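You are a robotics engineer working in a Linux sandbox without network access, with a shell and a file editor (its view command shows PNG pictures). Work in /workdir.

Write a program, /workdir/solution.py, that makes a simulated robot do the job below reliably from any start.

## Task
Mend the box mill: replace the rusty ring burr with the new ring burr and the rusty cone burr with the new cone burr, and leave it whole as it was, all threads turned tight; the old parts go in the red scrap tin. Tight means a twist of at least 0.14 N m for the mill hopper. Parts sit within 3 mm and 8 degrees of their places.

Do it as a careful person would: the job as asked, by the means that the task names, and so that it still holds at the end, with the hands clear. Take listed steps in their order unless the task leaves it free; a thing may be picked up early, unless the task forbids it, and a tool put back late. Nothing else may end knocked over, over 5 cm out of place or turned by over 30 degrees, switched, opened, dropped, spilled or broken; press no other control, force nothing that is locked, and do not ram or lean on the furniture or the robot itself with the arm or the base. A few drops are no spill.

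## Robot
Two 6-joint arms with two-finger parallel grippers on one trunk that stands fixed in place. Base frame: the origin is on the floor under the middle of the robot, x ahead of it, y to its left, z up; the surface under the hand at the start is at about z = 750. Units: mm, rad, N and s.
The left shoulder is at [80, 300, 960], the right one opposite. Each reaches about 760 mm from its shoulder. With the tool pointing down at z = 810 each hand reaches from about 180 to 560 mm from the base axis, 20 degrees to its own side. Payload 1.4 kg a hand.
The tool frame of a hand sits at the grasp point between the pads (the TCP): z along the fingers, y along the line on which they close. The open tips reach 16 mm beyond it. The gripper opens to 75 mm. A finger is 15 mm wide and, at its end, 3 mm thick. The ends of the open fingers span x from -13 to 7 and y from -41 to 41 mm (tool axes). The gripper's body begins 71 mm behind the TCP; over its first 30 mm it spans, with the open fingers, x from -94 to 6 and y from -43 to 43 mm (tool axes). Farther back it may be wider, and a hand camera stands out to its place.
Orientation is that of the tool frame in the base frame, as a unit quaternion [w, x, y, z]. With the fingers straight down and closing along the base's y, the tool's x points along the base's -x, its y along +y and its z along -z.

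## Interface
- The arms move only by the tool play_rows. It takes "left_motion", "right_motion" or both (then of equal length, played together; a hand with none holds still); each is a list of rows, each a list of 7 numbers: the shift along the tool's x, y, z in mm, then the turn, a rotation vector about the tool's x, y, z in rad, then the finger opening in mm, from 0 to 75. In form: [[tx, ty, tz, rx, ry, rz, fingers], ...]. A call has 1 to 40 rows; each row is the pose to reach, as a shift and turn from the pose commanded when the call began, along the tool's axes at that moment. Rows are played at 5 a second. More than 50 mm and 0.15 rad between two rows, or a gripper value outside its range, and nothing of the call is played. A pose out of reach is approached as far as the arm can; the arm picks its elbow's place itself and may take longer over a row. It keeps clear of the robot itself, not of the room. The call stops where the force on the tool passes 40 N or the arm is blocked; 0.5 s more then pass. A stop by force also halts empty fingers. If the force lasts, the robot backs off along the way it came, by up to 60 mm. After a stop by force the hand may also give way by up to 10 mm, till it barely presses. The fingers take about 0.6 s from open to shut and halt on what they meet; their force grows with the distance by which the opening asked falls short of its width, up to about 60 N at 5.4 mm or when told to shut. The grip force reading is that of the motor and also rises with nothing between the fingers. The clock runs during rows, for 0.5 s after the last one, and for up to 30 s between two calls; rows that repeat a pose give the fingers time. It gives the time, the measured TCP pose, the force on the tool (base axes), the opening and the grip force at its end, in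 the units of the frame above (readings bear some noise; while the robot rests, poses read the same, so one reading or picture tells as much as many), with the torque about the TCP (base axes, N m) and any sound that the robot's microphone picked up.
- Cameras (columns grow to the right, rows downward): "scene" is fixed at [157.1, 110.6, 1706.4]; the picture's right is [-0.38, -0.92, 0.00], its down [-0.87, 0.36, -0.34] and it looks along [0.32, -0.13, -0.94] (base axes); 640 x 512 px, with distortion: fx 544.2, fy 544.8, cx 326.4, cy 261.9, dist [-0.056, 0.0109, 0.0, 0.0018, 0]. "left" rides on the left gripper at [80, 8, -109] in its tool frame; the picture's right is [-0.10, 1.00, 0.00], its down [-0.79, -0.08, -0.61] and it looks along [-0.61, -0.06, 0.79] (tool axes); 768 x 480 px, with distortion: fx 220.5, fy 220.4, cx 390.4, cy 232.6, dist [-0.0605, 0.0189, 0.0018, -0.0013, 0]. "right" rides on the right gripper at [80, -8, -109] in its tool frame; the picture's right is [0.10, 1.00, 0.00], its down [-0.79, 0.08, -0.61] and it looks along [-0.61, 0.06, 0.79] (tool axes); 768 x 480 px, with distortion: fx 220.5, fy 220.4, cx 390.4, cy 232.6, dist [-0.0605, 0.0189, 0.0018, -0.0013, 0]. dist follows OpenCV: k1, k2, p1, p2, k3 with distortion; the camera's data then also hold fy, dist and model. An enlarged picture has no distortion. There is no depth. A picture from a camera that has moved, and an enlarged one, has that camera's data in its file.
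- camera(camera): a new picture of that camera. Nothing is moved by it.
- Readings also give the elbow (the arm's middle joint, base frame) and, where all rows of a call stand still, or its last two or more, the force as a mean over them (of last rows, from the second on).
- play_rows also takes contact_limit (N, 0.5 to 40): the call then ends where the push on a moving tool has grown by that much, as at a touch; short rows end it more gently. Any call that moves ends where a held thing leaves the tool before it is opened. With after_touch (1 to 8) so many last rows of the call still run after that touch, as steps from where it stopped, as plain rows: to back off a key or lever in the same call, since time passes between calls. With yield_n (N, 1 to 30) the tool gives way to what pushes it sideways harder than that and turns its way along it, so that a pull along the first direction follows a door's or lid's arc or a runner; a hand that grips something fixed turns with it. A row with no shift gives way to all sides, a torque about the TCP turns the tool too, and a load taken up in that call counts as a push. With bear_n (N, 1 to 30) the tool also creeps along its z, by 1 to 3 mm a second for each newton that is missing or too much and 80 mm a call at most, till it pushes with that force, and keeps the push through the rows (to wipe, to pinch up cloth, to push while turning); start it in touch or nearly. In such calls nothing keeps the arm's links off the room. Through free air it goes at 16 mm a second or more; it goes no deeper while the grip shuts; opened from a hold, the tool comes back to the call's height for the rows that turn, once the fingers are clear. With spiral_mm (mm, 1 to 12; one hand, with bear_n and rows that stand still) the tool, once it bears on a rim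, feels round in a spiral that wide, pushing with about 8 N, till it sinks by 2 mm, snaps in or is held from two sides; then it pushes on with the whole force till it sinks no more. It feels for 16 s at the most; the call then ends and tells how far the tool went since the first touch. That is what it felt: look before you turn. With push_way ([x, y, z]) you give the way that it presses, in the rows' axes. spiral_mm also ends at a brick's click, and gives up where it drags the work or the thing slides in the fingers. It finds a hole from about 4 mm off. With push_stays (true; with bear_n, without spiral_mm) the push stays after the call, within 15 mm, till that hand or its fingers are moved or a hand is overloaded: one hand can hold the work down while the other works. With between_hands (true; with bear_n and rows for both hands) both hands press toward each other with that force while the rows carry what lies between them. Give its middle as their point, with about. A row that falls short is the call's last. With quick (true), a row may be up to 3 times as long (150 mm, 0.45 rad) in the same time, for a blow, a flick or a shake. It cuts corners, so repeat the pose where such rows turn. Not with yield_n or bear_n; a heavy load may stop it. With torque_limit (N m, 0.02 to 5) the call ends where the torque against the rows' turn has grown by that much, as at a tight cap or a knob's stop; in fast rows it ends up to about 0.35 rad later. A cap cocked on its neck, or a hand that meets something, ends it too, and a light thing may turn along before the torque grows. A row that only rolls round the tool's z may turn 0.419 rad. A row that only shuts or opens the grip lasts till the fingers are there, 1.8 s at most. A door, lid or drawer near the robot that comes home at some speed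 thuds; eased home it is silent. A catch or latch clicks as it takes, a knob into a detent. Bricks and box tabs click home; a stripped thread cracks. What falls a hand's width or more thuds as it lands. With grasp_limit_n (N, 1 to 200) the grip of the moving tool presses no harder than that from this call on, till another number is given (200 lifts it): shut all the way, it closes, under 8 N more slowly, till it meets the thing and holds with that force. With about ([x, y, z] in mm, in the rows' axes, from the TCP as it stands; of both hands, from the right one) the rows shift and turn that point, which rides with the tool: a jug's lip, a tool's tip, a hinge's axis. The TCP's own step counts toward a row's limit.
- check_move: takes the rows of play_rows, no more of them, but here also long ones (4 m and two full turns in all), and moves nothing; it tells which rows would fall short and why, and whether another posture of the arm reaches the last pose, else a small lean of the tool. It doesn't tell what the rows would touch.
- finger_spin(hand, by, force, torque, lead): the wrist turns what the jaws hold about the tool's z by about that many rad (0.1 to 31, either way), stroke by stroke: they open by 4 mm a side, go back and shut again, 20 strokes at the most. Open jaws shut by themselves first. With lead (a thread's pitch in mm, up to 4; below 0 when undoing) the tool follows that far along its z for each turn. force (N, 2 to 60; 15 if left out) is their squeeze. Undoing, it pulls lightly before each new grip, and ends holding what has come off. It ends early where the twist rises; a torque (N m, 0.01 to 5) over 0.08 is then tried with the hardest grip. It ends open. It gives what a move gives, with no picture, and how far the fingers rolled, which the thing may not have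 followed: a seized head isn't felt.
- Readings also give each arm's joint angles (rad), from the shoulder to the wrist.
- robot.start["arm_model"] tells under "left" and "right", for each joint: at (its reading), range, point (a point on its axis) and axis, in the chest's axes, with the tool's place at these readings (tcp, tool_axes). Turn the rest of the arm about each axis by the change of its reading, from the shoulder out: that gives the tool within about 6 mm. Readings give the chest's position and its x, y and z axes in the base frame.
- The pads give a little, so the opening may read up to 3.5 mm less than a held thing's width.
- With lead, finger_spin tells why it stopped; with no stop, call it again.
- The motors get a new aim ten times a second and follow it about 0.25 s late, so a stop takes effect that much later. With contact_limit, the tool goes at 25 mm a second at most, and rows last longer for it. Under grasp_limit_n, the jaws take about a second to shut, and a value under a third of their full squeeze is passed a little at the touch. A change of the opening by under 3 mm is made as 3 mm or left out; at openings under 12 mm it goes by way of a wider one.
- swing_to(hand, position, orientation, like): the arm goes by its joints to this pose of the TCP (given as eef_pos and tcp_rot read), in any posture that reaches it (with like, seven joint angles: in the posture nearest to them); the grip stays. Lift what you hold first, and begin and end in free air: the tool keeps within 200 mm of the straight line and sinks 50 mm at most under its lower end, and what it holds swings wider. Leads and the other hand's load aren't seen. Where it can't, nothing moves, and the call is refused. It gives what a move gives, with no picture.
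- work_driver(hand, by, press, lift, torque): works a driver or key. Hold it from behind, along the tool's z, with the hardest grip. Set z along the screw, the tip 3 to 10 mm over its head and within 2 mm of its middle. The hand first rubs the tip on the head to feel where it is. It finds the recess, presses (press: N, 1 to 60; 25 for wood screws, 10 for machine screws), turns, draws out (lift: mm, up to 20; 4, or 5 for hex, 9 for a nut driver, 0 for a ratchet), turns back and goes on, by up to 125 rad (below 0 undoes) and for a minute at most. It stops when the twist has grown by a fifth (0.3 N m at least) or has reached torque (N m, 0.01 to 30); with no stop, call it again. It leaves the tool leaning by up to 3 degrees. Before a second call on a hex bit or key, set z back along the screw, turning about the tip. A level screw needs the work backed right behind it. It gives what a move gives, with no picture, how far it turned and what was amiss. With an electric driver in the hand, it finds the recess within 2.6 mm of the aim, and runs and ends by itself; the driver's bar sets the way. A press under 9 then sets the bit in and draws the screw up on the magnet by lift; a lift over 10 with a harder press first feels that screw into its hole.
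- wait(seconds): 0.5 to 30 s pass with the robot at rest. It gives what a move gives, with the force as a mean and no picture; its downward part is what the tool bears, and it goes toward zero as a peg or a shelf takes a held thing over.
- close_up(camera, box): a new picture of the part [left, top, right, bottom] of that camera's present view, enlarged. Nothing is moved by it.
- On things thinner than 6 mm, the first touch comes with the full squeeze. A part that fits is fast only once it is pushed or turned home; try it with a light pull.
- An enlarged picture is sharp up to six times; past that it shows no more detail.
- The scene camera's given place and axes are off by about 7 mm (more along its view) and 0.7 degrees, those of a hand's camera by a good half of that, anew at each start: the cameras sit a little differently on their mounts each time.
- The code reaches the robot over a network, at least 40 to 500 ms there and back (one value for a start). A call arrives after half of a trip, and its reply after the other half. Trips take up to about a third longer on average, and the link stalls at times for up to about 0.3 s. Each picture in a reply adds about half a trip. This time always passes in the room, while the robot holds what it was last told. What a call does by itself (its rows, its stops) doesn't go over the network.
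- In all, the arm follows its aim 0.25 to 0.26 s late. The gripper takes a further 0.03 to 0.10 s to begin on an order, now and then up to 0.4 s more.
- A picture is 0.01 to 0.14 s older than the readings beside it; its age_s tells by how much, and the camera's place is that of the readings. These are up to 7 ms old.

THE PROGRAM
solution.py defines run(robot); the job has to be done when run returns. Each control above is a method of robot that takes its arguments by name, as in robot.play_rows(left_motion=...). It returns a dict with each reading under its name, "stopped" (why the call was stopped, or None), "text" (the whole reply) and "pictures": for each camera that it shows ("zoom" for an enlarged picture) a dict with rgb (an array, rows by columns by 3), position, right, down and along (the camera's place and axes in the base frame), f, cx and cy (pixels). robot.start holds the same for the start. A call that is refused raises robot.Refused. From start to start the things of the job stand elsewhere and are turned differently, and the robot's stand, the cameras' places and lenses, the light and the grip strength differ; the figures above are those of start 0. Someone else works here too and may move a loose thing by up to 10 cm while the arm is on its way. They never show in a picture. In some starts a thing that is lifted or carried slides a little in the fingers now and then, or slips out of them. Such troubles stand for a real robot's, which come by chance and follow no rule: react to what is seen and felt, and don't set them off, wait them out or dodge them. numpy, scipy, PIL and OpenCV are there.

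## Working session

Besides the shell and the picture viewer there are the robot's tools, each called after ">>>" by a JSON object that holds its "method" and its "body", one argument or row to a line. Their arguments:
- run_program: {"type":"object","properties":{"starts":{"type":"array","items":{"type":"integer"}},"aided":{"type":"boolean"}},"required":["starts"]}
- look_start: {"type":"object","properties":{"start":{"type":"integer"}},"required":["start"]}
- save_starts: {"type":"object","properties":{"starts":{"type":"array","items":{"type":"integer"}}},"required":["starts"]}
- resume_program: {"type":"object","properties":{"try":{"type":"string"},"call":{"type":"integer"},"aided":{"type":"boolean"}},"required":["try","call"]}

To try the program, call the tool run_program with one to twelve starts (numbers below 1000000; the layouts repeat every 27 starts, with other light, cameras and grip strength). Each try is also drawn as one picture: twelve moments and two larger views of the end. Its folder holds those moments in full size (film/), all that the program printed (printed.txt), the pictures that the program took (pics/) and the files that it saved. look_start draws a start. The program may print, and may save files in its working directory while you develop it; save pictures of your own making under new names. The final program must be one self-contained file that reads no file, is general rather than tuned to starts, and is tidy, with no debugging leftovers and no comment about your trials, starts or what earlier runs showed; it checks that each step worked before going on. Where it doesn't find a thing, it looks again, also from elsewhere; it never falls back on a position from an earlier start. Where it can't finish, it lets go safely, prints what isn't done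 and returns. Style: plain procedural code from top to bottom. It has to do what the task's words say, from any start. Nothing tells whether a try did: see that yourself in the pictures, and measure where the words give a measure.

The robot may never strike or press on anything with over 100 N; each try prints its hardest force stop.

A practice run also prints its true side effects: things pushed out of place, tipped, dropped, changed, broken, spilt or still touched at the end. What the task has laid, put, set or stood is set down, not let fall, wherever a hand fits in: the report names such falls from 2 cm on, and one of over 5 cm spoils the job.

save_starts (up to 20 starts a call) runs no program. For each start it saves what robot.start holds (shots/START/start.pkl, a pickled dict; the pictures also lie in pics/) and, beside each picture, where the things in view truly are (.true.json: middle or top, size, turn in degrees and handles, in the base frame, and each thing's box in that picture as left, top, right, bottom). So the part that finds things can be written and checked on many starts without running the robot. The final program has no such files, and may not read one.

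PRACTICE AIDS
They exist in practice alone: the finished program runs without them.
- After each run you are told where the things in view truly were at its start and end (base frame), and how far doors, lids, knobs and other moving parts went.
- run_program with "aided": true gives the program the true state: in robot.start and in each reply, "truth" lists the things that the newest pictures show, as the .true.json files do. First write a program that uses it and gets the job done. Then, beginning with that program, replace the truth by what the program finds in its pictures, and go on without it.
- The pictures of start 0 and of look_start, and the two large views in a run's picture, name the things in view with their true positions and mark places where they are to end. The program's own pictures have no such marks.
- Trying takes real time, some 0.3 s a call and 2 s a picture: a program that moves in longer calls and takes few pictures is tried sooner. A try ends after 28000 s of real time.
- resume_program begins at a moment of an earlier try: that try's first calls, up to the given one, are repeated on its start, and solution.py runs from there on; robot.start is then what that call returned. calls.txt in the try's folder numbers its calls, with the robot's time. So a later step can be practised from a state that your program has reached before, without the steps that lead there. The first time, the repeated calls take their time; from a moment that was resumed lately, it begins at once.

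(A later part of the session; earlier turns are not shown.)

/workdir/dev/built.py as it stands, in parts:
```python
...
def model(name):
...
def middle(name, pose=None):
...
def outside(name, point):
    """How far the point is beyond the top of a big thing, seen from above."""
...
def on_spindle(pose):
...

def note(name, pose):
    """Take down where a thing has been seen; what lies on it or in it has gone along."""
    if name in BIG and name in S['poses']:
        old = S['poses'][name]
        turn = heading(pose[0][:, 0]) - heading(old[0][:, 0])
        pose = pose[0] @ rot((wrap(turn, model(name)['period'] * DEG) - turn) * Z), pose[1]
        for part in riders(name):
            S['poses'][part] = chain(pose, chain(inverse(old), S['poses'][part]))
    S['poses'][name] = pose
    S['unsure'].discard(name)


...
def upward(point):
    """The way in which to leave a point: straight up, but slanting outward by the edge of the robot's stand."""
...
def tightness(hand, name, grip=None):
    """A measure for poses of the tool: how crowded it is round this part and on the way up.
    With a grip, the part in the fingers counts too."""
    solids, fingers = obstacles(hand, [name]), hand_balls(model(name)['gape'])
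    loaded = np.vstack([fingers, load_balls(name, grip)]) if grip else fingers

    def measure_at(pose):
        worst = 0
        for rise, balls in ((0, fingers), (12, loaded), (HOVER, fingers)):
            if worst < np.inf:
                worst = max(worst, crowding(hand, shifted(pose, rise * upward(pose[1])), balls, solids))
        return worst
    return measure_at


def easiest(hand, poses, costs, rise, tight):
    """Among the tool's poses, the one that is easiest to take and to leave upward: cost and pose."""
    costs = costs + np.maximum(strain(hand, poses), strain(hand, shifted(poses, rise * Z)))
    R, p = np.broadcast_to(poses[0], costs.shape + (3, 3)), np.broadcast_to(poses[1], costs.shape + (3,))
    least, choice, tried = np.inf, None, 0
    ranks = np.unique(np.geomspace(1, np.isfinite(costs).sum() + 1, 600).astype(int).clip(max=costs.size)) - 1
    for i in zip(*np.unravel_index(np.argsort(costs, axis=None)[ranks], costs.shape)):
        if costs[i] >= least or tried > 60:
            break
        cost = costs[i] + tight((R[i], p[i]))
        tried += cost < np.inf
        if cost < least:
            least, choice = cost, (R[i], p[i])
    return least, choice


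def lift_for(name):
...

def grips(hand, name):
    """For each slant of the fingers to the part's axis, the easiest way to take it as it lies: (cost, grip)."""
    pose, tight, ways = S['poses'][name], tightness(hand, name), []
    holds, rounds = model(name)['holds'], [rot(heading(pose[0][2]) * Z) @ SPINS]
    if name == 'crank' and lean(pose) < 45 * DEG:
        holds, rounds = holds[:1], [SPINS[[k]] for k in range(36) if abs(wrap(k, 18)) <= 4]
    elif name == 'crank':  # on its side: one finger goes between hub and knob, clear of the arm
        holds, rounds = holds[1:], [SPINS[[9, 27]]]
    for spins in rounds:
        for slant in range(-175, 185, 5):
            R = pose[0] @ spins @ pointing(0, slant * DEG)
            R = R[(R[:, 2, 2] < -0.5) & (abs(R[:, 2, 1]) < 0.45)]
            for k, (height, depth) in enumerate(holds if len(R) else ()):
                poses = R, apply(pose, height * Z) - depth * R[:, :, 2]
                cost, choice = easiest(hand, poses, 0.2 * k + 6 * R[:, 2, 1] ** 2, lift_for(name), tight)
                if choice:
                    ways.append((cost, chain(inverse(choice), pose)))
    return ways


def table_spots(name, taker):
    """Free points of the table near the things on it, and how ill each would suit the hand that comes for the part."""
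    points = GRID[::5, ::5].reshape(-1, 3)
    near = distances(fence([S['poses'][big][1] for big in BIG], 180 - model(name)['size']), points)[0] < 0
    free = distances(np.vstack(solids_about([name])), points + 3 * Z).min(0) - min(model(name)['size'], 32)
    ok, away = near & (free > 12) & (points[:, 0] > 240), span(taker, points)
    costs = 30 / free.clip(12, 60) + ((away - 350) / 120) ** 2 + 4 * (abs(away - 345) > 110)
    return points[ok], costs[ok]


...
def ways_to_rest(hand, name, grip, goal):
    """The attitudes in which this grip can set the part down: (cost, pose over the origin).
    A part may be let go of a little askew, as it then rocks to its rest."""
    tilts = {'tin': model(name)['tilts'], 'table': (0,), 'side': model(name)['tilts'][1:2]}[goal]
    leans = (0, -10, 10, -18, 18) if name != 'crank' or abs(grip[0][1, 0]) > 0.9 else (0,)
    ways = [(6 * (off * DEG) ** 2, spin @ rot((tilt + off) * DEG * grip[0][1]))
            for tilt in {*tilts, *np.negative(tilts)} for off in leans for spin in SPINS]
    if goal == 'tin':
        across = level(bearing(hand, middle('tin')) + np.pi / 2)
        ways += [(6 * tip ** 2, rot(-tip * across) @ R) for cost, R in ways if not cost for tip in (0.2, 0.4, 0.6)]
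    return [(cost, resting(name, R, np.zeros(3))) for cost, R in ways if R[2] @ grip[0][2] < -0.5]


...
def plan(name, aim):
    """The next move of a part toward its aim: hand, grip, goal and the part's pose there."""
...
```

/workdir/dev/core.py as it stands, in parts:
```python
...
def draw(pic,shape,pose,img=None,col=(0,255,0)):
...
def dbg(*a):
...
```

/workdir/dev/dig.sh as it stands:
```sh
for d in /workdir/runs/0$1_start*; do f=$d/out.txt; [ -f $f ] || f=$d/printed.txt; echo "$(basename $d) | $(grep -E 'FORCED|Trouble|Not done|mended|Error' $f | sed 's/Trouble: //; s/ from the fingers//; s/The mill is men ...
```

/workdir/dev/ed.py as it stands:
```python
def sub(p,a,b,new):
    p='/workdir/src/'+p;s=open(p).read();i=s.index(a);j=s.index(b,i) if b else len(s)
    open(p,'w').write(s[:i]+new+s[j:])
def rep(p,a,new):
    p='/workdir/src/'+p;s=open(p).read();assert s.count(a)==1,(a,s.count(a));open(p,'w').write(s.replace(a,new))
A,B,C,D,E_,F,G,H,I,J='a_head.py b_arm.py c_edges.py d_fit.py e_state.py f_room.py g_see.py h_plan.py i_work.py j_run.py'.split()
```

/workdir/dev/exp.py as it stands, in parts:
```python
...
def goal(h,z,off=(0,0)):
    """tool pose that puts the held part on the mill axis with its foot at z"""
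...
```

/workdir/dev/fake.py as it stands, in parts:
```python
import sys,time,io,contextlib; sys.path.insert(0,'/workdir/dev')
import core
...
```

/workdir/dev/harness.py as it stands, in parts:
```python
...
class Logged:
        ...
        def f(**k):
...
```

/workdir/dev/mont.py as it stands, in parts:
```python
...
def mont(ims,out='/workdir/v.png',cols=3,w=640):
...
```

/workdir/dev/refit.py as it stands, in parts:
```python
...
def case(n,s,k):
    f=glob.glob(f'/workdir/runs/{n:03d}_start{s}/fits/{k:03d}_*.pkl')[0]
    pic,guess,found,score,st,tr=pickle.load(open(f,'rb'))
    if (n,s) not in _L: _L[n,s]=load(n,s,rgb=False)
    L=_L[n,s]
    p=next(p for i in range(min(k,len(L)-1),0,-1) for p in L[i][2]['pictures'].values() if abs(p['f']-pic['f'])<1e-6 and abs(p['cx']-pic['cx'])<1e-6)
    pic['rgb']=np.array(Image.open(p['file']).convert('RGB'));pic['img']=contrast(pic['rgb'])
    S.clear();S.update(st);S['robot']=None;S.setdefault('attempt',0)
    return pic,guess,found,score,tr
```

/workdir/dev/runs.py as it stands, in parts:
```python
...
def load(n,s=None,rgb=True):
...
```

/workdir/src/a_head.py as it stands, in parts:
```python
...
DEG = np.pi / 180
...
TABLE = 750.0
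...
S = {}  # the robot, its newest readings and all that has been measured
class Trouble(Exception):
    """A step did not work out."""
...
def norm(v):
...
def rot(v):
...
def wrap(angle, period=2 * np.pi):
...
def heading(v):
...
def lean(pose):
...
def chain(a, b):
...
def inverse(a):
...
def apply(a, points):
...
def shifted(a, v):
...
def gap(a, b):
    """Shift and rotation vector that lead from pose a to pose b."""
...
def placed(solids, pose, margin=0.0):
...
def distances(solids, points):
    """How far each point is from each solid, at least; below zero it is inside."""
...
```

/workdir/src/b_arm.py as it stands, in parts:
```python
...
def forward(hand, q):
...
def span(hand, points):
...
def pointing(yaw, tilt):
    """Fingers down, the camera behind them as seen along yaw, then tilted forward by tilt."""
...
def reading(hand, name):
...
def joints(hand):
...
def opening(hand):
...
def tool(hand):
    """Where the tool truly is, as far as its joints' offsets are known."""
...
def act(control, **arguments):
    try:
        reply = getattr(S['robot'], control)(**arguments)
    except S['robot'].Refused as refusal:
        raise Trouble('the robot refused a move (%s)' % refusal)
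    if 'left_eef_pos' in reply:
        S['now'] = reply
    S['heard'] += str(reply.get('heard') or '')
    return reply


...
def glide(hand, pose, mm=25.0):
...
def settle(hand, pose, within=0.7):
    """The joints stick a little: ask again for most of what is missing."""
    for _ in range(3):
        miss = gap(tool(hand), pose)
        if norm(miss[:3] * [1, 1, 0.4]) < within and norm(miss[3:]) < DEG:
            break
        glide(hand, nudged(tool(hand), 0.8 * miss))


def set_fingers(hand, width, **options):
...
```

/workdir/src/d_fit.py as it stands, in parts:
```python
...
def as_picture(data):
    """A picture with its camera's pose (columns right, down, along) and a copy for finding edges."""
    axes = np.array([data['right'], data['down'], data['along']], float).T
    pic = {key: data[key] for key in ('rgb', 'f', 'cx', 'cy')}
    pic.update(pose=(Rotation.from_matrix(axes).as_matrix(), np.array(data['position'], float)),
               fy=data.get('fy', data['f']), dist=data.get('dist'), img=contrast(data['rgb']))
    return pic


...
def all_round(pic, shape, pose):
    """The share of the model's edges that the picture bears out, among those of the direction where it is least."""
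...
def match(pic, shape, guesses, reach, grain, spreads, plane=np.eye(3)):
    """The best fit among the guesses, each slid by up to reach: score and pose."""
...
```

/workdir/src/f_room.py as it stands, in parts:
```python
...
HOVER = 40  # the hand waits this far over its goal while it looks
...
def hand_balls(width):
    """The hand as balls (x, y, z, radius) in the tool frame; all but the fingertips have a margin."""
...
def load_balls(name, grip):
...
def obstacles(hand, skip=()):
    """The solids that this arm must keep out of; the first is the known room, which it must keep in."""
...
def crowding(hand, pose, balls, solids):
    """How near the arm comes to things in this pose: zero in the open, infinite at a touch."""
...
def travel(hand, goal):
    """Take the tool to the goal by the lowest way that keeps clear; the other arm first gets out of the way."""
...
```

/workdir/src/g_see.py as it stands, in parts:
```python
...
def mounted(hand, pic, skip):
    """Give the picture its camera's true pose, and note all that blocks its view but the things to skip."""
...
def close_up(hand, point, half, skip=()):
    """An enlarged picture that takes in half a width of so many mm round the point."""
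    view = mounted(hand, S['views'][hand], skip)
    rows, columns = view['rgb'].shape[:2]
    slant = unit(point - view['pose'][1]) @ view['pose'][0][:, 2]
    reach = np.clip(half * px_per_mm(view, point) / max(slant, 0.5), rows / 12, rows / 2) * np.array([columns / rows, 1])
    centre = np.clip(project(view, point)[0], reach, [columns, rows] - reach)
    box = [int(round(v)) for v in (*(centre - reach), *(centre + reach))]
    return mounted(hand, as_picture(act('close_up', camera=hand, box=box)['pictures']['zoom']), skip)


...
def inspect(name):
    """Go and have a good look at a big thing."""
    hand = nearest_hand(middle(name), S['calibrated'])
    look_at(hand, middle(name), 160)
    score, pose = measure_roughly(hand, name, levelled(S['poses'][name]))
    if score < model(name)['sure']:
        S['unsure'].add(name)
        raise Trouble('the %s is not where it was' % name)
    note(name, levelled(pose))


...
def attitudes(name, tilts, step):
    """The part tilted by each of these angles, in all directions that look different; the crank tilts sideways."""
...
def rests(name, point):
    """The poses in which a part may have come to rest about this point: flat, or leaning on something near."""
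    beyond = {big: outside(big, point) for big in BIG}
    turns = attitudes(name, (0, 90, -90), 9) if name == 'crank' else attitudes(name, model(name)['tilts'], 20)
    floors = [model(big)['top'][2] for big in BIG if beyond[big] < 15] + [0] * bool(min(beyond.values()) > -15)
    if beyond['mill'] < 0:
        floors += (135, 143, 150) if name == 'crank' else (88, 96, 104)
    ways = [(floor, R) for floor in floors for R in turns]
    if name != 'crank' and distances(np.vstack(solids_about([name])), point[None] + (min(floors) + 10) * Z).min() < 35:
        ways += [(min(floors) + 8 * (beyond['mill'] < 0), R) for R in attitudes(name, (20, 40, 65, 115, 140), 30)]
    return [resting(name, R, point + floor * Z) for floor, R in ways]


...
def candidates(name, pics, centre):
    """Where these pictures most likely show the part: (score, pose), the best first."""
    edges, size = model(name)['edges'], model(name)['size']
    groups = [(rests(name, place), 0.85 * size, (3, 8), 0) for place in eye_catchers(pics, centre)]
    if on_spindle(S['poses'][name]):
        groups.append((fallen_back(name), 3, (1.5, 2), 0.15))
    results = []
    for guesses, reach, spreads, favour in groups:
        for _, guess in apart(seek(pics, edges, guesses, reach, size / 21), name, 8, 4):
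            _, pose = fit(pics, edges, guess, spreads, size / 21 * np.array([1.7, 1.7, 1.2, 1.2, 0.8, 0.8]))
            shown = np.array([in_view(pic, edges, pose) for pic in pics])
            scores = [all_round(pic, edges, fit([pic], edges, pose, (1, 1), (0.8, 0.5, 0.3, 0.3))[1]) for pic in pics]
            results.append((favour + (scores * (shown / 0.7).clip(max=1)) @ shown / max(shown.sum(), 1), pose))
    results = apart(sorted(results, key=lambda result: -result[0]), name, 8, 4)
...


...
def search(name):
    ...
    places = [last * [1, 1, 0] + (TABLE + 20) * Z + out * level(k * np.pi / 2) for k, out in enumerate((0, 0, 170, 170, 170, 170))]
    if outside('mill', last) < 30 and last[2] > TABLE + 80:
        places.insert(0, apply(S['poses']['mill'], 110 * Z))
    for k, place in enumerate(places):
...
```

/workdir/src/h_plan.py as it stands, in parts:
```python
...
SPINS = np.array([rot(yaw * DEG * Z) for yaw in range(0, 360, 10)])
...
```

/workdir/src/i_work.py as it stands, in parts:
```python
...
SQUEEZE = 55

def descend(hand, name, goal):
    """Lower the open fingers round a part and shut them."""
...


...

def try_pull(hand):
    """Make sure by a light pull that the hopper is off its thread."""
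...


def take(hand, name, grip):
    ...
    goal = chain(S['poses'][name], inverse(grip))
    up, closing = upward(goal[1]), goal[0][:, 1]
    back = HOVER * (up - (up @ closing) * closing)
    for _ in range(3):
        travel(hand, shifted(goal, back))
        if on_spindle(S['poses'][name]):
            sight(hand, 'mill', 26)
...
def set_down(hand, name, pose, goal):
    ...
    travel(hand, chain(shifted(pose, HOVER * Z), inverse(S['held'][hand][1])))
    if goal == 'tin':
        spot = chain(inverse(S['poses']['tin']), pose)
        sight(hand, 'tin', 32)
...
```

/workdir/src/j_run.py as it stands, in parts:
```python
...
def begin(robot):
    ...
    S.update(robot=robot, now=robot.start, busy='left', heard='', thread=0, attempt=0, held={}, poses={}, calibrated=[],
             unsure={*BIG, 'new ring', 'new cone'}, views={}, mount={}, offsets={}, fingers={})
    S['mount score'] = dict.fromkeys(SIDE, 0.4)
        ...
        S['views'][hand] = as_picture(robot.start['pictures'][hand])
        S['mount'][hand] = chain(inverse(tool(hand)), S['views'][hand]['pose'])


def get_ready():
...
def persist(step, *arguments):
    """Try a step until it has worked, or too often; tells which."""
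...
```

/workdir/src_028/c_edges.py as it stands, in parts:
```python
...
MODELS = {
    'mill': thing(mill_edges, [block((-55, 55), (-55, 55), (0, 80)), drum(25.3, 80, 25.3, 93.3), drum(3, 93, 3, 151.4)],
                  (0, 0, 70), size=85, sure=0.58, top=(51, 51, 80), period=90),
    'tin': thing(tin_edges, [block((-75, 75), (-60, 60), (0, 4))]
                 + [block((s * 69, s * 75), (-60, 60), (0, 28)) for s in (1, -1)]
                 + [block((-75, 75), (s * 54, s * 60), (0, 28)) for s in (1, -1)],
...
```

View /workdir/v.png

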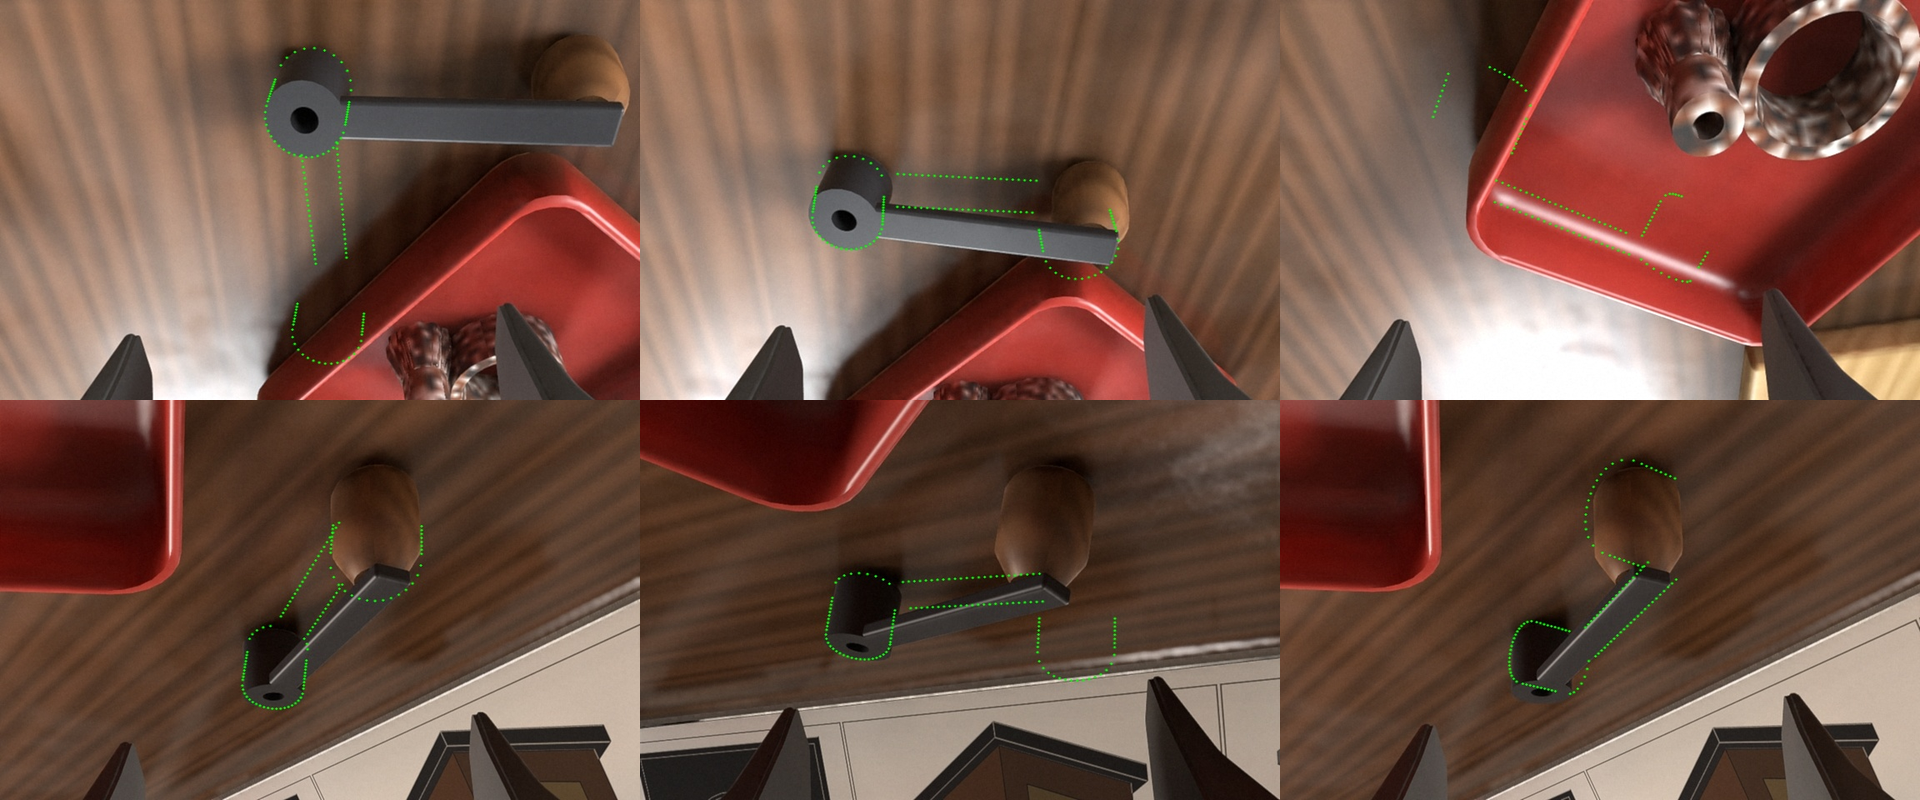

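```bash
cd /workdir; cp -r src src_030; cat > /tmp/e1.py <<'E'
import sys;sys.path.insert(0,'/workdir/dev')
from ed import *
rep(G,"""    return mounted(hand, as_picture(act('close_up', camera=hand, box=box)['pictures']['zoom']), skip)
""","""    for _ in range(3):
        pic = as_picture(act('close_up', camera=hand, box=box)['pictures']['zoom'])
        if norm(pic['pose'][1] - reading(hand, 'eef_pos') - forward(hand, joints(hand))[0] @ S['eye'][hand]) < 1.5:
            break
        act('wait', seconds=0.5)  # the arm had not yet come to rest
    return mounted(hand, pic, skip)
""")
rep(J,"views={}, mount={},","views={}, mount={}, eye={},")
rep(J,"""S['views'][hand]['pose'])
""","""S['views'][hand]['pose'])
        S['eye'][hand] = S['mount'][hand][1]
""")
rep(G,"""    turns = attitudes(name, (0, 90, -90), 9) if name == 'crank' else attitudes(name, model(name)['tilts'], 20)
""","""    turns = attitudes(name, model(name)['tilts'], 20)
    if name == 'crank':  # upside down it rests on hub and knob, a little aslant
        turns = attitudes(name, (0, 90, -90), 9) + [R @ rot(8 * DEG * Y) for R in attitudes(name, (180,), 9)]
""")
rep(G,"""    if on_spindle(S['poses'][name]):
        groups.append""","""    if over_mill(S['poses'][name]):
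        groups.append""")
rep(G,"""    if outside('mill', last) < 30 and last[2] > TABLE + 80:
""","""    if over_mill(S['poses'][name]):
""")
rep(E_,"""def note(name, pose):""","""def over_mill(pose):
    return outside('mill', pose[1]) < 30 and pose[1][2] > TABLE + 80


def note(name, pose):""")
sub(H,"    solids, fingers = obstacles(hand, [name])","def easiest",'''    solids, fingers = obstacles(hand, [name]), hand_balls(model(name)['gape'])
    loaded = np.vstack([fingers, load_balls(name, grip)]) if grip else fingers
    walls, shutting = placed(MODELS['tin']['solids'], S['poses']['tin']), hand_balls(model(name)['width'] + 4)[:, :3]

    def measure_at(pose):
        worst = 0 if distances(walls, apply(pose, shutting)).min() > 1 else np.inf
        for rise, balls in ((0, fingers), (12, loaded), (HOVER, fingers)):
            if worst < np.inf:
                worst = max(worst, crowding(hand, shifted(pose, rise * upward(pose[1])), balls, solids))
        return worst
    return measure_at


''')
rep(H,"""    With a grip, the part in the fingers counts too.""","""    With a grip, the part in the fingers counts too.  The fingers must not take the tin's wall along with the part.""")
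sub(H,"def grips(hand, name):","def table_spots",'''def approaches(name):
    """Sets of turns that put the fingers on either side of the part as it lies, each with the points to hold."""
    R, holds = S['poses'][name][0], model(name)['holds']
    if name != 'crank':
        return [(rot(heading(R[2]) * Z) @ SPINS, holds)]
    if abs(R[2, 2]) > 0.7:  # standing or upside down: across its arm
        return [(SPINS[[k]], holds[:1] if R[2, 2] > 0 else [(8, 10)]) for k in range(36) if abs(wrap(k, 18)) <= 4]
    by_the_ends = np.array([rot(way * np.pi / 2 * X) for way in (1, -1)])
    return [(SPINS[[9, 27]], holds[1:]), (by_the_ends, [(10, 10)])]  # lying: between hub and knob, or by the hub's ends


def grips(hand, name):
    """For each slant of the fingers to the part, the easiest way to take it as it lies: (cost, grip)."""
    pose, tight, ways = S['poses'][name], tightness(hand, name), []
    for spins, holds in approaches(name):
        for slant in range(-175, 185, 5):
            R = pose[0] @ spins @ pointing(0, slant * DEG)
            R = R[(R[:, 2, 2] < -0.5) & (abs(R[:, 2, 1]) < 0.45)]
            for k, (height, depth) in enumerate(holds if len(R) else ()):
                poses = R, apply(pose, height * Z) - depth * R[:, :, 2]
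                cost, choice = easiest(hand, poses, 0.2 * k + 6 * R[:, 2, 1] ** 2, lift_for(name), tight)
                if choice:
                    ways.append((cost, chain(inverse(choice), pose)))
    return ways


''')
sub(H,"    leans = (0, -10, 10","    if goal == 'tin':\n        across",'''    axis, leans = grip[0][1], (0, -10, 10, -18, 18)
    if name == 'crank' and abs(axis[0]) < 0.9:  # it rests only with its arm level; upside down, it is tipped over sideways
        axis, leans = X, (0, 45, -45) if goal == 'side' else (0,)
    ways = [(6 * (off * DEG) ** 2, spin @ rot((tilt + off) * DEG * axis))
            for tilt in {*tilts, *np.negative(tilts)} for off in leans for spin in SPINS]
''')
sub(I,"def descend(","def try_pull",'''def backed_off(pose, way=Z):
    """The tool drawn back from a part, as nearly along this way as the fingers on either side of it allow."""
    closing = pose[0][:, 1]
    return shifted(pose, HOVER * (way - (way @ closing) * closing))


def descend(hand, name, goal):
    """Lower the open fingers round a part and shut them."""
    glide(hand, goal, 10)
    if norm(gap(tool(hand), goal)[:3]) < 12:
        settle(hand, goal, 1)
    if norm(gap(tool(hand), goal)[:3]) < 6:
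        set_fingers(hand, 0, grasp_limit_n=SQUEEZE)
    if abs(opening(hand) - model(name)['width']) > 3:
        S['unsure'].add(name)
        raise Trouble('the fingers missed the %s' % name)


def let_go(hand, name):
    S['held'].pop(hand, None)
    set_fingers(hand, model(name)['gape'])
    glide(hand, backed_off(tool(hand)), 12)


''')
rep(I,"""    up, closing = upward(goal[1]), goal[0][:, 1]
    back = HOVER * (up - (up @ closing) * closing)
    for _ in range(3):
        travel(hand, shifted(goal, back))
""","""    up = upward(goal[1])
    for _ in range(3):
        travel(hand, backed_off(goal, up))
""")
E
python3 /tmp/e1.py; cat dev/fake.py | head -120; cat /tmp/t3.py
```

```text
import sys,time,io,contextlib; sys.path.insert(0,'/workdir/dev')
import core
from core import *
from layouts import layout
SAVE[0]=False
class Fake:
    Refused=KeyError
    def __init__(s,k,cone_turn=0):
        T,st=layout(k);s.n=0;s.t=0;s.T=T
        if 'red scrap tin' not in T: T['red scrap tin']=dict(centre=[500,110,764],yaw=30)
        tp=lambda n:(rot(T[n]['yaw']*DEG*Z),np.array([*T[n]['centre'][:2],750.]))
        s.P={'mill':tp('box mill'),'tin':tp('red scrap tin'),'board':tp('spares board')}
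        for n,z in(('rusty ring',85),('rusty cone',85),('hopper',85),('crank',141)): s.P[n]=shifted(s.P['mill'],z*Z)
        for n in('new ring','new cone'):
            t=T[n+' burr'];c=np.array(t['centre'],float);tilt=t['tilt']*DEG
            if t['tilt']==0: s.P[n]=np.eye(3),np.array([c[0],c[1],766.]);continue
            if t['tilt']<60:
                l=apply(inverse(s.P['board']),c);k_=int(abs(l[1])-45>abs(l[0])-70);yaw=heading(s.P['board'][0][:,k_]*np.sign(l[k_]))
            else: yaw=bearing('right',c)+cone_turn*DEG;tilt=(96.3 if n=='new cone' else 90)*DEG
            s.P[n]=resting(n,rot(yaw*Z)@rot(tilt*Y),np.array([c[0],c[1],750.]))
        s.q={h:np.delete(np.array(st[h+'_joint angles']),2) for h in SIDE};s.w={h:75. for h in SIDE};s.held={};s.thread=0
        s.start={**st,**s.reply()};s.worst={}
    def reply(s,**k):
        r=dict(stopped=None,time_s=round(s.t,1))
        for h in SIDE: r.update({h+'_joint angles':np.insert(s.q[h],2,0),h+'_eef_pos':forward(h,s.q[h])[1],h+'_grip_width':s.w[h]})
        return {**r,**k}
    def play_rows(s,**k):
        s.n+=1;h='left' if 'left_motion' in k else 'right';rows=np.array(k[h+'_motion']);T0=last=forward(h,s.q[h]);s.t+=.2*len(rows)+.9;out={}
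        assert len(rows)<=40
        for r in rows:
            T=chain(T0,(rot(r[3:6]),r[:3]));g=gap(last,T);assert norm(g[:3])<=50 and norm(g[3:])<=.15,g
            if s.held.get(h,[0])[0]=='hopper' and 85<=s.P['hopper'][1][2]-750<89.5 and abs(g[5])>.01 and r[6]==0:
                if s.thread+g[5]<0: out['stopped']='torque';break
                s.thread=min(s.thread+g[5],THREAD)
            last=T;q=joints_for(h,T);assert slack(q)>-.1,q;s.q[h]=q
            if h in s.held: s.P[s.held[h][0]]=chain(T,s.held[h][1])
            b=s.T.get('shallow washing basket')
            if b:
                B=arm_balls(h,T,hand_balls(s.w[h]));d=(distances(placed(faces([block((-193,193),(-140,140),(0,70))]),(rot(b['yaw']*DEG*Z),np.array([*b['centre'][:2],750.]))),B[:,:3])[0]-B[:,3]).min()
                s.worst['basket']=min(s.worst.get('basket',1e9),round(d))
        w=rows[-1,6]
        if w==0 and h not in s.held:
            n=min((n for n in s.P if n not in BIG and abs(model(n)['gape']-s.w[h])<3),key=lambda n:min(norm(apply(s.P[n],hh*Z)-apply(last,d*Z)) for hh,d in model(n)['holds']))
            s.held[h]=n,chain(inverse(last),s.P[n]);s.w[h]=model(n)['width']
        elif w>0:
            if h in s.held:
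                n,_=s.held.pop(h);P=s.P[n]
                if norm((P[1]-s.P['mill'][1])[:2])<10: s.P[n]=P[0],s.P['mill'][1]+Z*(85+s.thread/np.pi if n=='hopper' else model(n)['home'])
                else:
                    tilt=min(model(n)['tilts'],key=lambda t:abs(t*DEG-lean(P)))*DEG
                    s.P[n]=resting(n,rot((tilt-lean(P))*unit(np.cross(Z,P[0][:,2])))@P[0],middle(n,P)*[1,1,0]+(750+4*(outside('tin',P[1])<0))*Z)
            s.w[h]=w
        if k.get('bear_n',0)>20: out['heard']='snap'
        return s.reply(**out)
    def camera(s,camera): s.n+=1;return dict(pictures=s.start['pictures'])
def R(): return S['robot']
def pic(): R().n+=1;R().t+=.6;R().pics=getattr(R(),'pics',0)+1
def f_measure(hand,name,*a,**k):
    pic();P=R().P[name]
    if name not in BIG and name!='crank' and name in S['poses']: P=between(S['poses'][name][0][:,2],P[0][:,2])@S['poses'][name][0],P[1]
    return np.float64(.9),P
core.measure=core.measure_roughly=f_measure
core.see_held=lambda hand:pic()
core.measure_mount=lambda hand:S['mount score'].update({hand:.8})
core.spot=lambda hand,wide,name:note(name,R().P[name]) if hand=='right' else None
core.candidates=lambda name,pics,centre:[(np.float64(.8),R().P[name])]
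core.scrutinize=lambda hand,name,g:(look_at(hand,middle(name,g),80),f_measure(hand,name))[1]
core.close_up=lambda *a,**k:pic()
core.match=lambda *a,**k:(.9,R().P['crank'])
core.dbg_fit=lambda *a:None
if __name__=='__main__':
    for a in sys.argv[2:]:
        k,turn=(list(map(int,a.split(':')))+[0])[:2];r=Fake(k,turn);t0=time.time();buf=io.StringIO()
        with contextlib.redirect_stdout(buf):
            try: core.run(r)
            except Exception:
                import traceback;traceback.print_exc(file=sys.stdout)
        L=buf.getvalue().split('\n');open(f'/tmp/fake_{a}.txt','w').write(buf.getvalue())
        print('#####',a,'calls',r.n,'pics',getattr(r,'pics',0),'t %.0f'%r.t,'cpu %.0f'%(time.time()-t0),r.worst,'plans',sum('PLAN' in l for l in L),flush=True)
        if sys.argv[1]=='v': print(buf.getvalue())
        else:
            for l in L:
                if re_ok:=any(w in l for w in(('PLAN','stroke') if sys.argv[1]=='p' else ())+('Trouble','Not done','Error','File')): print('  ',l[:230],flush=True)
import sys,time; sys.path.insert(0,'/workdir/dev')
import fake,core,io,contextlib
from core import *
def one(a):
    k,name,tilt,yaw,dx,dy=a
    r=fake.Fake(k);buf=io.StringIO()
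    with contextlib.redirect_stdout(buf):
        begin(r);persist(get_ready);persist(study_mill)
        m=S['poses']['mill'][1];u=level(bearing(S['worker'],m));p=m+dx*u+dy*np.cross(Z,u)
        R=rot(yaw*DEG*Z)@rot(tilt*DEG*(X if name=='crank' else Y));P=resting(name,R,p)
        r.P[name]=S['poses'][name]=P
        buf.truncate(0);ok=persist(bring,name,'table')
    L=[l for l in buf.getvalue().split('\n') if 'PLAN' in l or 'Trouble' in l]
    return '%s %s '%(a,ok)+' '.join(l.split('-> ')[1][:5] if 'PLAN' in l else l[9:24] for l in L)[:150]
from multiprocessing import Pool
A=[(0,'crank',90,yaw,dx,dy) for dx,dy in((-130,0),(-20,140)) for yaw in range(0,360,45)]
for l in Pool(2).imap(one,A): print(l,flush=True)
```

```bash
cd /workdir; cat > /tmp/q7.py <<'E'
import sys,glob,time;sys.path.insert(0,'/workdir/dev')
from refit import *
def setup(n,s,k):
    pic,guess,found,score,tr=case(n,s,k);L=load(n,s,rgb=False)
    S['now']=next(L[j][2] for j in range(k,0,-1) if 'left_eef_pos' in L[j][2]);return pic,found,tr
def tryplan():
    for S['attempt'] in (0,3):
        t=time.time()
        try: plan('crank','table')
        except Trouble as e: print(e,[(h,len(grips(h,'crank'))) for h in S['calibrated']])
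        print('  t',round(time.time()-t,1))
for s,k in((115,114),(129,140)):
    pic,found,tr=setup(30,s,k);note('crank',found);print(s,S['calibrated'],found[1],middle('crank'),[round(float(span(h,found[1]))) for h in SIDE]);tryplan()
from mont import mont
ims=[]
for s,k in((111,138),(120,186)):
    pic,found,tr=setup(30,s,k);c=middle('crank',found)*[1,1,0]+750*Z
    G=rests('crank',c);sc,P=match(pic,crank_edges,G,30,1,((4,4,2),(4,4,5)));print(s,sc,all_round(pic,crank_edges,P),lean(P)/DEG,P[1],middle('crank',P),[round(float(span(h,P[1]))) for h in SIDE])
    ims.append(draw(pic,crank_edges,P));note('crank',P);tryplan()
mont(ims,cols=2)
E
python3 /tmp/q7.py
```

```text
115 ['left', 'right'] [500.4   41.06 762.54] [513.02  70.05 762.66] [511, 557]
[0] PLAN crank left -> side 6.84 slant 90 | from [511.  43. 771.] tilt 19 q [ 0.75  1.11  1.27 -1.09] | to [393. 363. 771.] tilt 20 q [2.15 0.32 1.86 0.92] lean 90
  t 4.1
[0] PLAN crank left -> side 6.61 slant 90 | from [511.  43. 771.] tilt 19 q [ 0.75  1.11  1.27 -1.09] | to [443. 373. 771.] tilt 20 q [1.97 0.28 1.7  0.39] lean 90
  t 5.2
129 ['left', 'right'] [649.33  91.22 761.93] [624.   110.15 762.25] [625, 707]
[0] PLAN crank left -> side 8.69 slant 90 | from [637.  91. 770.] tilt 39 q [ 0.78  0.58  1.16 -0.52] | to [392.  80. 769.] tilt 40 q [ 2.27 -0.21  1.21 -0.4 ] lean 90
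  t 2.0
[0] PLAN crank left -> side 8.69 slant 90 | from [637.  91. 770.] tilt 39 q [ 0.78  0.58  1.16 -0.52] | to [392.  80. 769.] tilt 40 q [ 2.27 -0.21  1.21 -0.4 ] lean 90
  t 2.8
111 0.8118928146270608 0.520857375324611 172.12291400566122 [392.55  53.21 770.99] [423.57  55.16 765.17] [414, 485]
[0] PLAN crank left -> side 7.97 slant 165 | from [390.  55. 772.] tilt 22 q [1.91 0.32 1.63 0.09] | to [408. 233. 781.] tilt 37 q [ 1.71  0.82  2.18 -0.17] lean 135
  t 8.7
[0] PLAN crank left -> side 7.97 slant 165 | from [390.  55. 772.] tilt 22 q [1.91 0.32 1.63 0.09] | to [408. 233. 781.] tilt 37 q [ 1.71  0.82  2.18 -0.17] lean 135
  t 9.6
120 0.765809603816274 0.6827040184792099 172.60058914747108 [626.39 -54.97 775.12] [614.52 -26.29 769.02] [668, 617]
[0] PLAN crank right -> side 8.7 slant 135 | from [620. -52. 775.] tilt 40 q [0.7  0.73 2.08 0.93] | to [ 383. -150.  782.] tilt 35 q [1.82 0.66 2.17 0.3 ] lean 135
  t 0.9
[0] PLAN crank right -> side 8.7 slant 135 | from [620. -52. 775.] tilt 40 q [0.7  0.73 2.08 0.93] | to [ 383. -150.  782.] tilt 35 q [1.82 0.66 2.17 0.3 ] lean 135
  t 1.0
```

View /workdir/v.png

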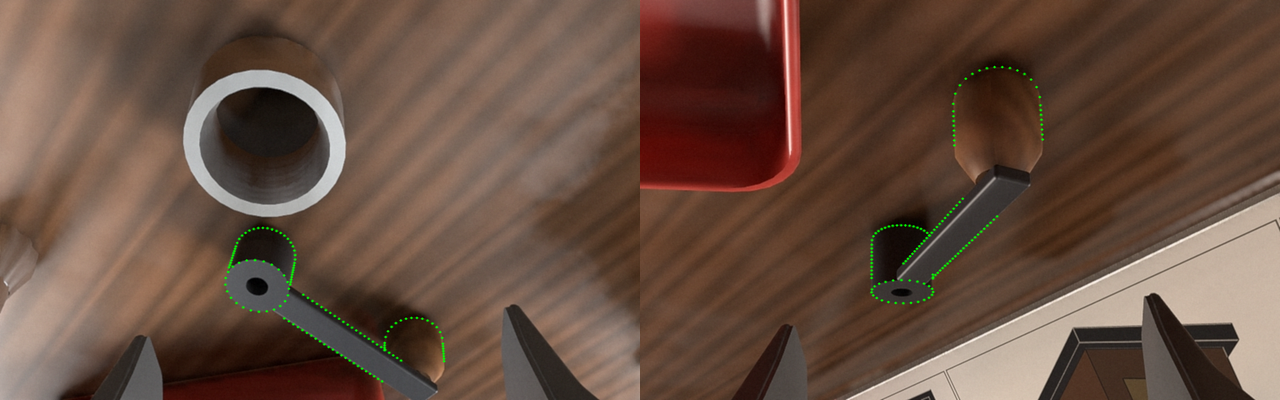

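```bash
cd /workdir; cat > dev/mkres.py <<'E'
# usage: mkres.py run:start:call:steps ...  -> prepares resumable states; call = number of a fit pickle just after a play_rows
import sys,glob,pickle;sys.path.insert(0,'/workdir/dev')
from refit import *
T={}
for a in sys.argv[1:]:
    n,s,k,steps=map(int,a.split(':'));d=f'/workdir/runs/{n:03d}_start{s}'
    st=pickle.load(open(glob.glob(f'{d}/fits/{k:03d}_*.pkl')[0],'rb'))[4]
    fs=sorted(glob.glob(d+'/states/s*.pkl'),key=lambda f:int(f.split('/s')[-1][:-4]));fs=[f for f in fs if int(f.split('/s')[-1][:-4])<k]
    st['views']=pickle.load(open(fs[-1],'rb'))['views']
    L=load(n,s,rgb=False);j=next(j for j in range(k,0,-1) if L[j][0]=='play_rows')
    step=[l for l in open(d+'/out.txt') if '=====' in l and int(l[1:l.index(']')])<k];step=len(step)-1
    r0=L[0][2];S.clear();S.update(st);S['now']=r0
    st['eye']={h:forward(h,joints(h))[0].T@(np.array(r0['pictures'][h]['position'])-reading(h,'eef_pos')) for h in SIDE}
    T[tuple(L[j][2]['left_joint angles']+L[j][2]['right_joint angles'])]=(st,step,steps);print(a,'resume at',j,'step',JOB[step][0],st['unsure'],st['held'].keys())
pickle.dump(T,open('/workdir/dev/res.pkl','wb'))
E
cat > dev/sol_res.py <<'E'
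import sys,pickle; sys.path.insert(0,'/workdir/dev')
import numpy as np, core
from core import S
from harness import Logged
def run(robot):
    r=Logged(robot);T=pickle.load(open('/workdir/dev/res.pkl','rb'));q=np.array(r.start['left_joint angles']+r.start['right_joint angles'])
    st,step,steps=T[min(T,key=lambda k:abs(q-k).sum())];S.clear();S.update(st,robot=r,now=r.start)
    for what,*a in core.JOB[step:step+steps]:
        core.dbg('=====',what,S['now']['time_s'])
        if not core.persist(*a): print('Not done:',what);break
    core.persist(core.stand_back)
E
python3 dev/mkres.py 30:111:130:1 30:115:106:1 30:120:128:1 30:129:132:1 30:114:253:1 30:127:114:1; cp dev/sol_res.py solution.py; head -3 runs/030_start111/calls.txt; sed -n 128,131p runs/030_start111/calls.txt | cut -c1-120
```

```text
30:111:130:1 resume at 129 step take the crank off {'crank'} dict_keys([])
30:115:106:1 resume at 105 step take the crank off {'crank'} dict_keys([])
30:120:128:1 resume at 127 step take the crank off {'crank'} dict_keys([])
30:129:132:1 resume at 131 step take the crank off {'crank'} dict_keys([])
30:114:253:1 resume at 252 step put the rusty cone burr in the tin {'rusty cone'} dict_keys([])
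30:127:114:1 resume at 113 step set the new cone burr ready {'new cone'} dict_keys([])
1 2.5 s play_rows
2 2.7 s camera
3 7.0 s close_up
128 258.3 s play_rows
129 260.8 s play_rows
130 260.9 s close_up
131 264.9 s play_rows
```

```bash
cd /workdir; python3 dev/mkres.py 30:111:130:1 30:115:106:1 30:120:128:1 30:129:132:1 30:114:253:1 30:127:72:1
```

```text
30:111:130:1 resume at 129 step take the crank off {'crank'} dict_keys([])
30:115:106:1 resume at 105 step take the crank off {'crank'} dict_keys([])
30:120:128:1 resume at 127 step take the crank off {'crank'} dict_keys([])
30:129:132:1 resume at 131 step take the crank off {'crank'} dict_keys([])
30:114:253:1 resume at 252 step put the rusty cone burr in the tin {'rusty cone'} dict_keys([])
30:127:72:1 resume at 71 step set the new ring burr ready {'new ring', 'new cone'} dict_keys([])
```

>>> {"method": "resume_program", "body": {
  "try": "030_start111",
  "call": 129,
  "aided": true
}}

```text
start 111: the program ran to its end; ended at 444 s after 78 calls; force stops 0; side effects: none; picture: runs/031_start111/film.png
truly, at the start (base frame, mm): box mill middle [549.0, 174.0, 826.0], turned -145.0 degrees; new ring burr middle [516.0, -193.0, 776.0], turned 178.0 degrees; new cone burr middle [454.0, -273.0, 783.0], turned -63.0 degrees; mill hopper middle [549.0, 174.0, 860.0], turned -145.0 degrees; mill crank middle [521.0, 154.0, 906.0], turned -145.0 degrees; rusty ring burr middle [549.0, 174.0, 845.0], turned -145.0 degrees; rusty cone burr middle [549.0, 174.0, 852.0], turned -145.0 degrees; red scrap tin top [442.0, -61.0, 754.0], turned 54.0 degrees; spares board middle [488.0, -250.0, 758.0], turned -90.0 degrees; red scrap tin middle [442.0, -61.0, 764.0], turned 54.0 degrees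; shallow washing basket middle [410.0, 640.0, 772.0], turned 0.0 degrees; blue gym shorts middle [420.0, 648.0, 785.0], its own corners (two of the hem, then the upper outer ends) [[451.0, 691.0, 755.0], [353.0, 671.0, 755.0], [354.0, 709.0, 774.0], [430.0, 758.0, 756.0]], the middle of its top edge [334.0, 646.0, 807.0], 21% lying open
truly, at the end (base frame, mm): box mill middle [549.0, 174.0, 826.0], turned -145.0 degrees; new ring burr middle [346.0, 84.0, 760.0], turned -122.0 degrees; new cone burr middle [309.0, -13.0, 767.0], turned 1.0 degrees; mill hopper middle [549.0, 174.0, 860.0], turned -145.0 degrees; mill crank middle [424.0, 229.0, 765.0], turned -20.0 degrees; rusty ring burr middle [549.0, 174.0, 845.0], turned -145.0 degrees; rusty cone burr middle [549.0, 174.0, 852.0], turned -145.0 degrees; red scrap tin top [435.0, -84.0, 754.0], turned 61.0 degrees; blue gym shorts middle [420.0, 648.0, 785.0], its own corners (two of the hem, then the upper outer ends) [[451.0, 691.0, 755.0], [353.0, 671.0, 755.0], [354.0, 709.0, 774.0], [430.0, 758.0, 756.0]], the middle of its top edge [334.0, 646.0, 807.0], 21% lying open; shallow washing basket middle [410.0, 640.0, 772.0], turned 0.0 degrees; spares board middle [488.0, -250.0, 758.0], turned -90.0 degrees; red scrap tin middle [435.0, -84.0, 764.0], turned 61.0 degrees
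```

```bash
cd /workdir; grep -vE 'close_up>|  spot' runs/031_start111/out.txt | cut -c1-230
```

```text
[0] ===== take the crank off 260.8
[0] travel left [512.46 195.13 968.7 ] rise 0 margin 30 rows 5
[2]   rough mill 0.79 moved [-1.   0.4 -0.4 -0.1  0.1  0.1] at [568.3 182.5 749.6]
[2] travel left [423.67 218.2  915.34] rise 0 margin 30 rows 11
[4] travel left [408.3  167.22 915.34] rise 0 margin 30 rows 16
[6] travel left [405.21 195.96 915.34] rise 0 margin 30 rows 10
[8]   candidates crank [  0.56 424.14  55.87 765.13 171.32] [  0.29 394.2   24.05 762.38 172.74] [  0.26 423.38  52.24 761.96  94.35] [  0.25 519.48 170.74 757.72  94.08]
[8] travel left [410.94  64.72 843.54] rise 0 margin 30 rows 9
[10]   measure crank 0.77 moved [-0.5 -2.9 -0.1  0.   0.5  0.2] at [392.6  51.2 770.4]
[11]   scrutiny crank 0.38 mottled 0.06 [423.61  53.09 764.77] 171.83
[11] travel left [381.95  34.17 840.78] rise 0 margin 30 rows 5
[13]   measure crank 0.39 moved [-0.  -3.7 -1.1  1.7 -1.1  0.5] at [393.2  50.8 769.8]
[14]   scrutiny crank 0.2 mottled 0.06 [394.6   20.67 760.37] 172.05
[14] travel left [410.25  61.19 840.36] rise 0 margin 30 rows 4
[16]   measure crank 0.16 moved [ 5.6 -4.7  0.1 -0.4 -2.9  1. ] at [398.2  40.1 762.4]
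[17]   scrutiny crank 0.11 mottled 0.07 [428.8   48.12 763.54] 94.58
[17] travel left [492.71 178.28 894.93] rise 0 margin 30 rows 8
[19]   measure crank 0.51 moved [ 2.4 -2.8 -3.  -3.6 -2.   1.7] at [497.3 187.6 757.3]
[20]   scrutiny crank 0.32 mottled 0.05 [522.53 168.57 756.76] 94.45
[20] PLAN crank left -> side 8.24 slant 170 | from [391.  52. 772.] tilt 17 q [1.79 0.47 1.63 0.1 ] | to [409. 232. 781.] tilt 39 q [ 1.58  0.97  2.2  -0.11] lean 135
[20] travel left [389.14  49.75 811.83] rise 0 margin 30 rows 10
[22]   measure crank 0.78 moved [ 0.8  0.1 -0.7 -0.3 -0.2  0.2] at [393.4  51.3 769.7]
[24]     shut crank middle [424.5  53.3 764.1] lean 172 | true [414.0, 37.0, 761.0] y-12.0 t170 F [0.3, -0.2, 0.1] w 18.4
[27]   held crank 0.4 moved [ 3.6 -1.7  0.2  0.6  0.3 -0.3] at [396.3  49.1 809. ]
[27] PLAN crank left -> side 7.17 slant 170 | from [392.  52. 809.] tilt 18 q [1.74 0.58 1.64 0.11] | to [409. 239. 780.] tilt 39 q [ 1.77  0.74  2.23 -0.31] lean 135
[27] travel left [408.83 238.89 820.06] rise 75 margin 30 rows 14
[29]   held crank 0.37 moved [ 2.9 -1.9 -0.9  1.  -0.2  1.2] at [412.5 232.2 819.8]
[34]     down crank middle [441.1 243.  778.8] lean 133 | true [429.0, 230.0, 771.0] y-23.0 t132 F [-2.2, 0.9, 6.6] w 18.4
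[37]   measure crank 0.18 moved [ -4.2 -11.6  -3.2   1.1   0.2  -2.3] at [404.5 223.8 758. ]
Trouble: the crank is not where it was
[38] travel left [393.   268.98 915.34] rise 0 margin 30 rows 13
[40] travel left [375.58 218.66 915.34] rise 0 margin 30 rows 16
[42] travel left [373.65 247.5  915.34] rise 0 margin 30 rows 10
[44]   candidates crank [  0.7  438.22 228.03 758.62  92.65] [  0.35 497.82 197.22 756.25  99.11] [  0.32 508.45 188.01 761.56  90.36] [  0.26 379.28  83.43 763.33 104.28]
[44] travel left [423.23 233.3  837.02] rise 0 margin 30 rows 7
[46]   measure crank 0.73 moved [-1.1 -0.4  1.3 -1.6  0.7 -0.3] at [406.1 233.4 759.9]
[47]   scrutiny crank 0.66 mottled 0.07 [437.12 227.44 759.74] 94.35
[47] PLAN crank left -> side 4.6 slant 95 | from [413. 247. 769.] tilt 1 q [ 2.03  0.61  1.55 -1.73] | to [393. 146. 774.] tilt 5 q [ 1.78  0.69  1.51 -0.33] lean 100
[47] travel left [412.76 247.2  808.75] rise 0 margin 30 rows 17
[49]   measure crank 0.86 moved [ 0.   0.4 -1.7  1.7 -1.3  0.7] at [406.1 233.8 758.2]
[51]     shut crank middle [437.2 228.2 758.6] lean 92 | true [424.0, 221.0, 761.0] y-30.0 t88 F [-1.0, 1.0, 0.3] w 18.6
[54]   held crank 0.94 moved [ 0.2 -0.8 -0.   3.4 -1.1 -1.1] at [404.6 232.3 797.7]
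[54] PLAN crank left -> side 2.38 slant 92 | from [412. 247. 809.] tilt 3 q [ 2.02  0.72  1.59 -1.7 ] | to [391. 148. 774.] tilt 8 q [ 1.87  0.6   1.5  -0.35] lean 100
[54] travel left [390.76 148.05 813.61] rise 50 margin 30 rows 15
[56]   held crank 0.87 moved [-0.1  0.1  0.2 -0.   0.3 -0.2] at [405.9 132.6 809.1]
[58]     down crank middle [419.  159.6 761.2] lean 100 | true [401.0, 159.0, 762.0] y37.0 t99 F [-1.8, 1.3, 1.3] w 18.6
[61]   measure crank 0.9 moved [ 0.1 -1.2 -0.6 -2.2 -2.1  0.1] at [402.5 132.5 760.3]
[61]     left crank middle [420.1 158.8 760.1] lean 93 | true [402.0, 158.0, 760.0] y38.0 t93 F [-1.9, 2.0, -0.9] w 39.6
[61] PLAN crank left -> table 4.95 slant 45 | from [388. 151. 766.] tilt 48 q [ 2.55 -0.5   1.09 -0.39] | to [410. 246. 775.] tilt 35 q [ 1.94  0.66  2.14 -1.28] lean 10
[61] travel left [388.07 150.37 806.17] rise 25 margin 30 rows 9
[63]   measure crank 0.83 moved [ 1.4  0.5 -2.1  0.4 -0.1  0.7] at [403.9 133.  758.2]
[65]     shut crank middle [421.1 159.5 758.2] lean 93 | true [403.0, 159.0, 760.0] y38.0 t92 F [0.0, 0.7, 0.3] w 18.4
[69]   held crank 0.81 moved [-0.   0.  -1.1  0.3  0.6 -0.1] at [404.9 132.6 797.8]
[69] PLAN crank left -> table 2.24 slant 44 | from [391. 150. 805.] tilt 48 q [ 2.52 -0.31  1.11 -0.39] | to [410. 245. 774.] tilt 34 q [ 1.94  0.65  2.13 -1.29] lean 10
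[69] travel left [409.62 244.51 814.35] rise 25 margin 14 rows 20
[71]   held crank 0.94 moved [ 0.3 -0.  -0.6 -0.4 -0.8  0.1] at [416.3 248.3 791.6]
[73]     down crank middle [439.2 238.8 761. ] lean 10 | true [425.0, 231.0, 766.0] y-20.0 t10 F [-0.5, 1.1, 2.2] w 18.4
[76]   measure crank 0.93 moved [-1.4 -1.9 -0.3 -0.4 -1.5 -0.1] at [410.4 248.4 749.7]
[76]     left crank middle [438.3 238.1 760.5] lean 2 | true [424.0, 229.0, 765.0] y-20.0 t0 F [-0.5, -0.6, -0.6] w 40.4
[76] travel left [ 314.5   439.03 1000.  ] rise 0 margin 30 rows 29
```

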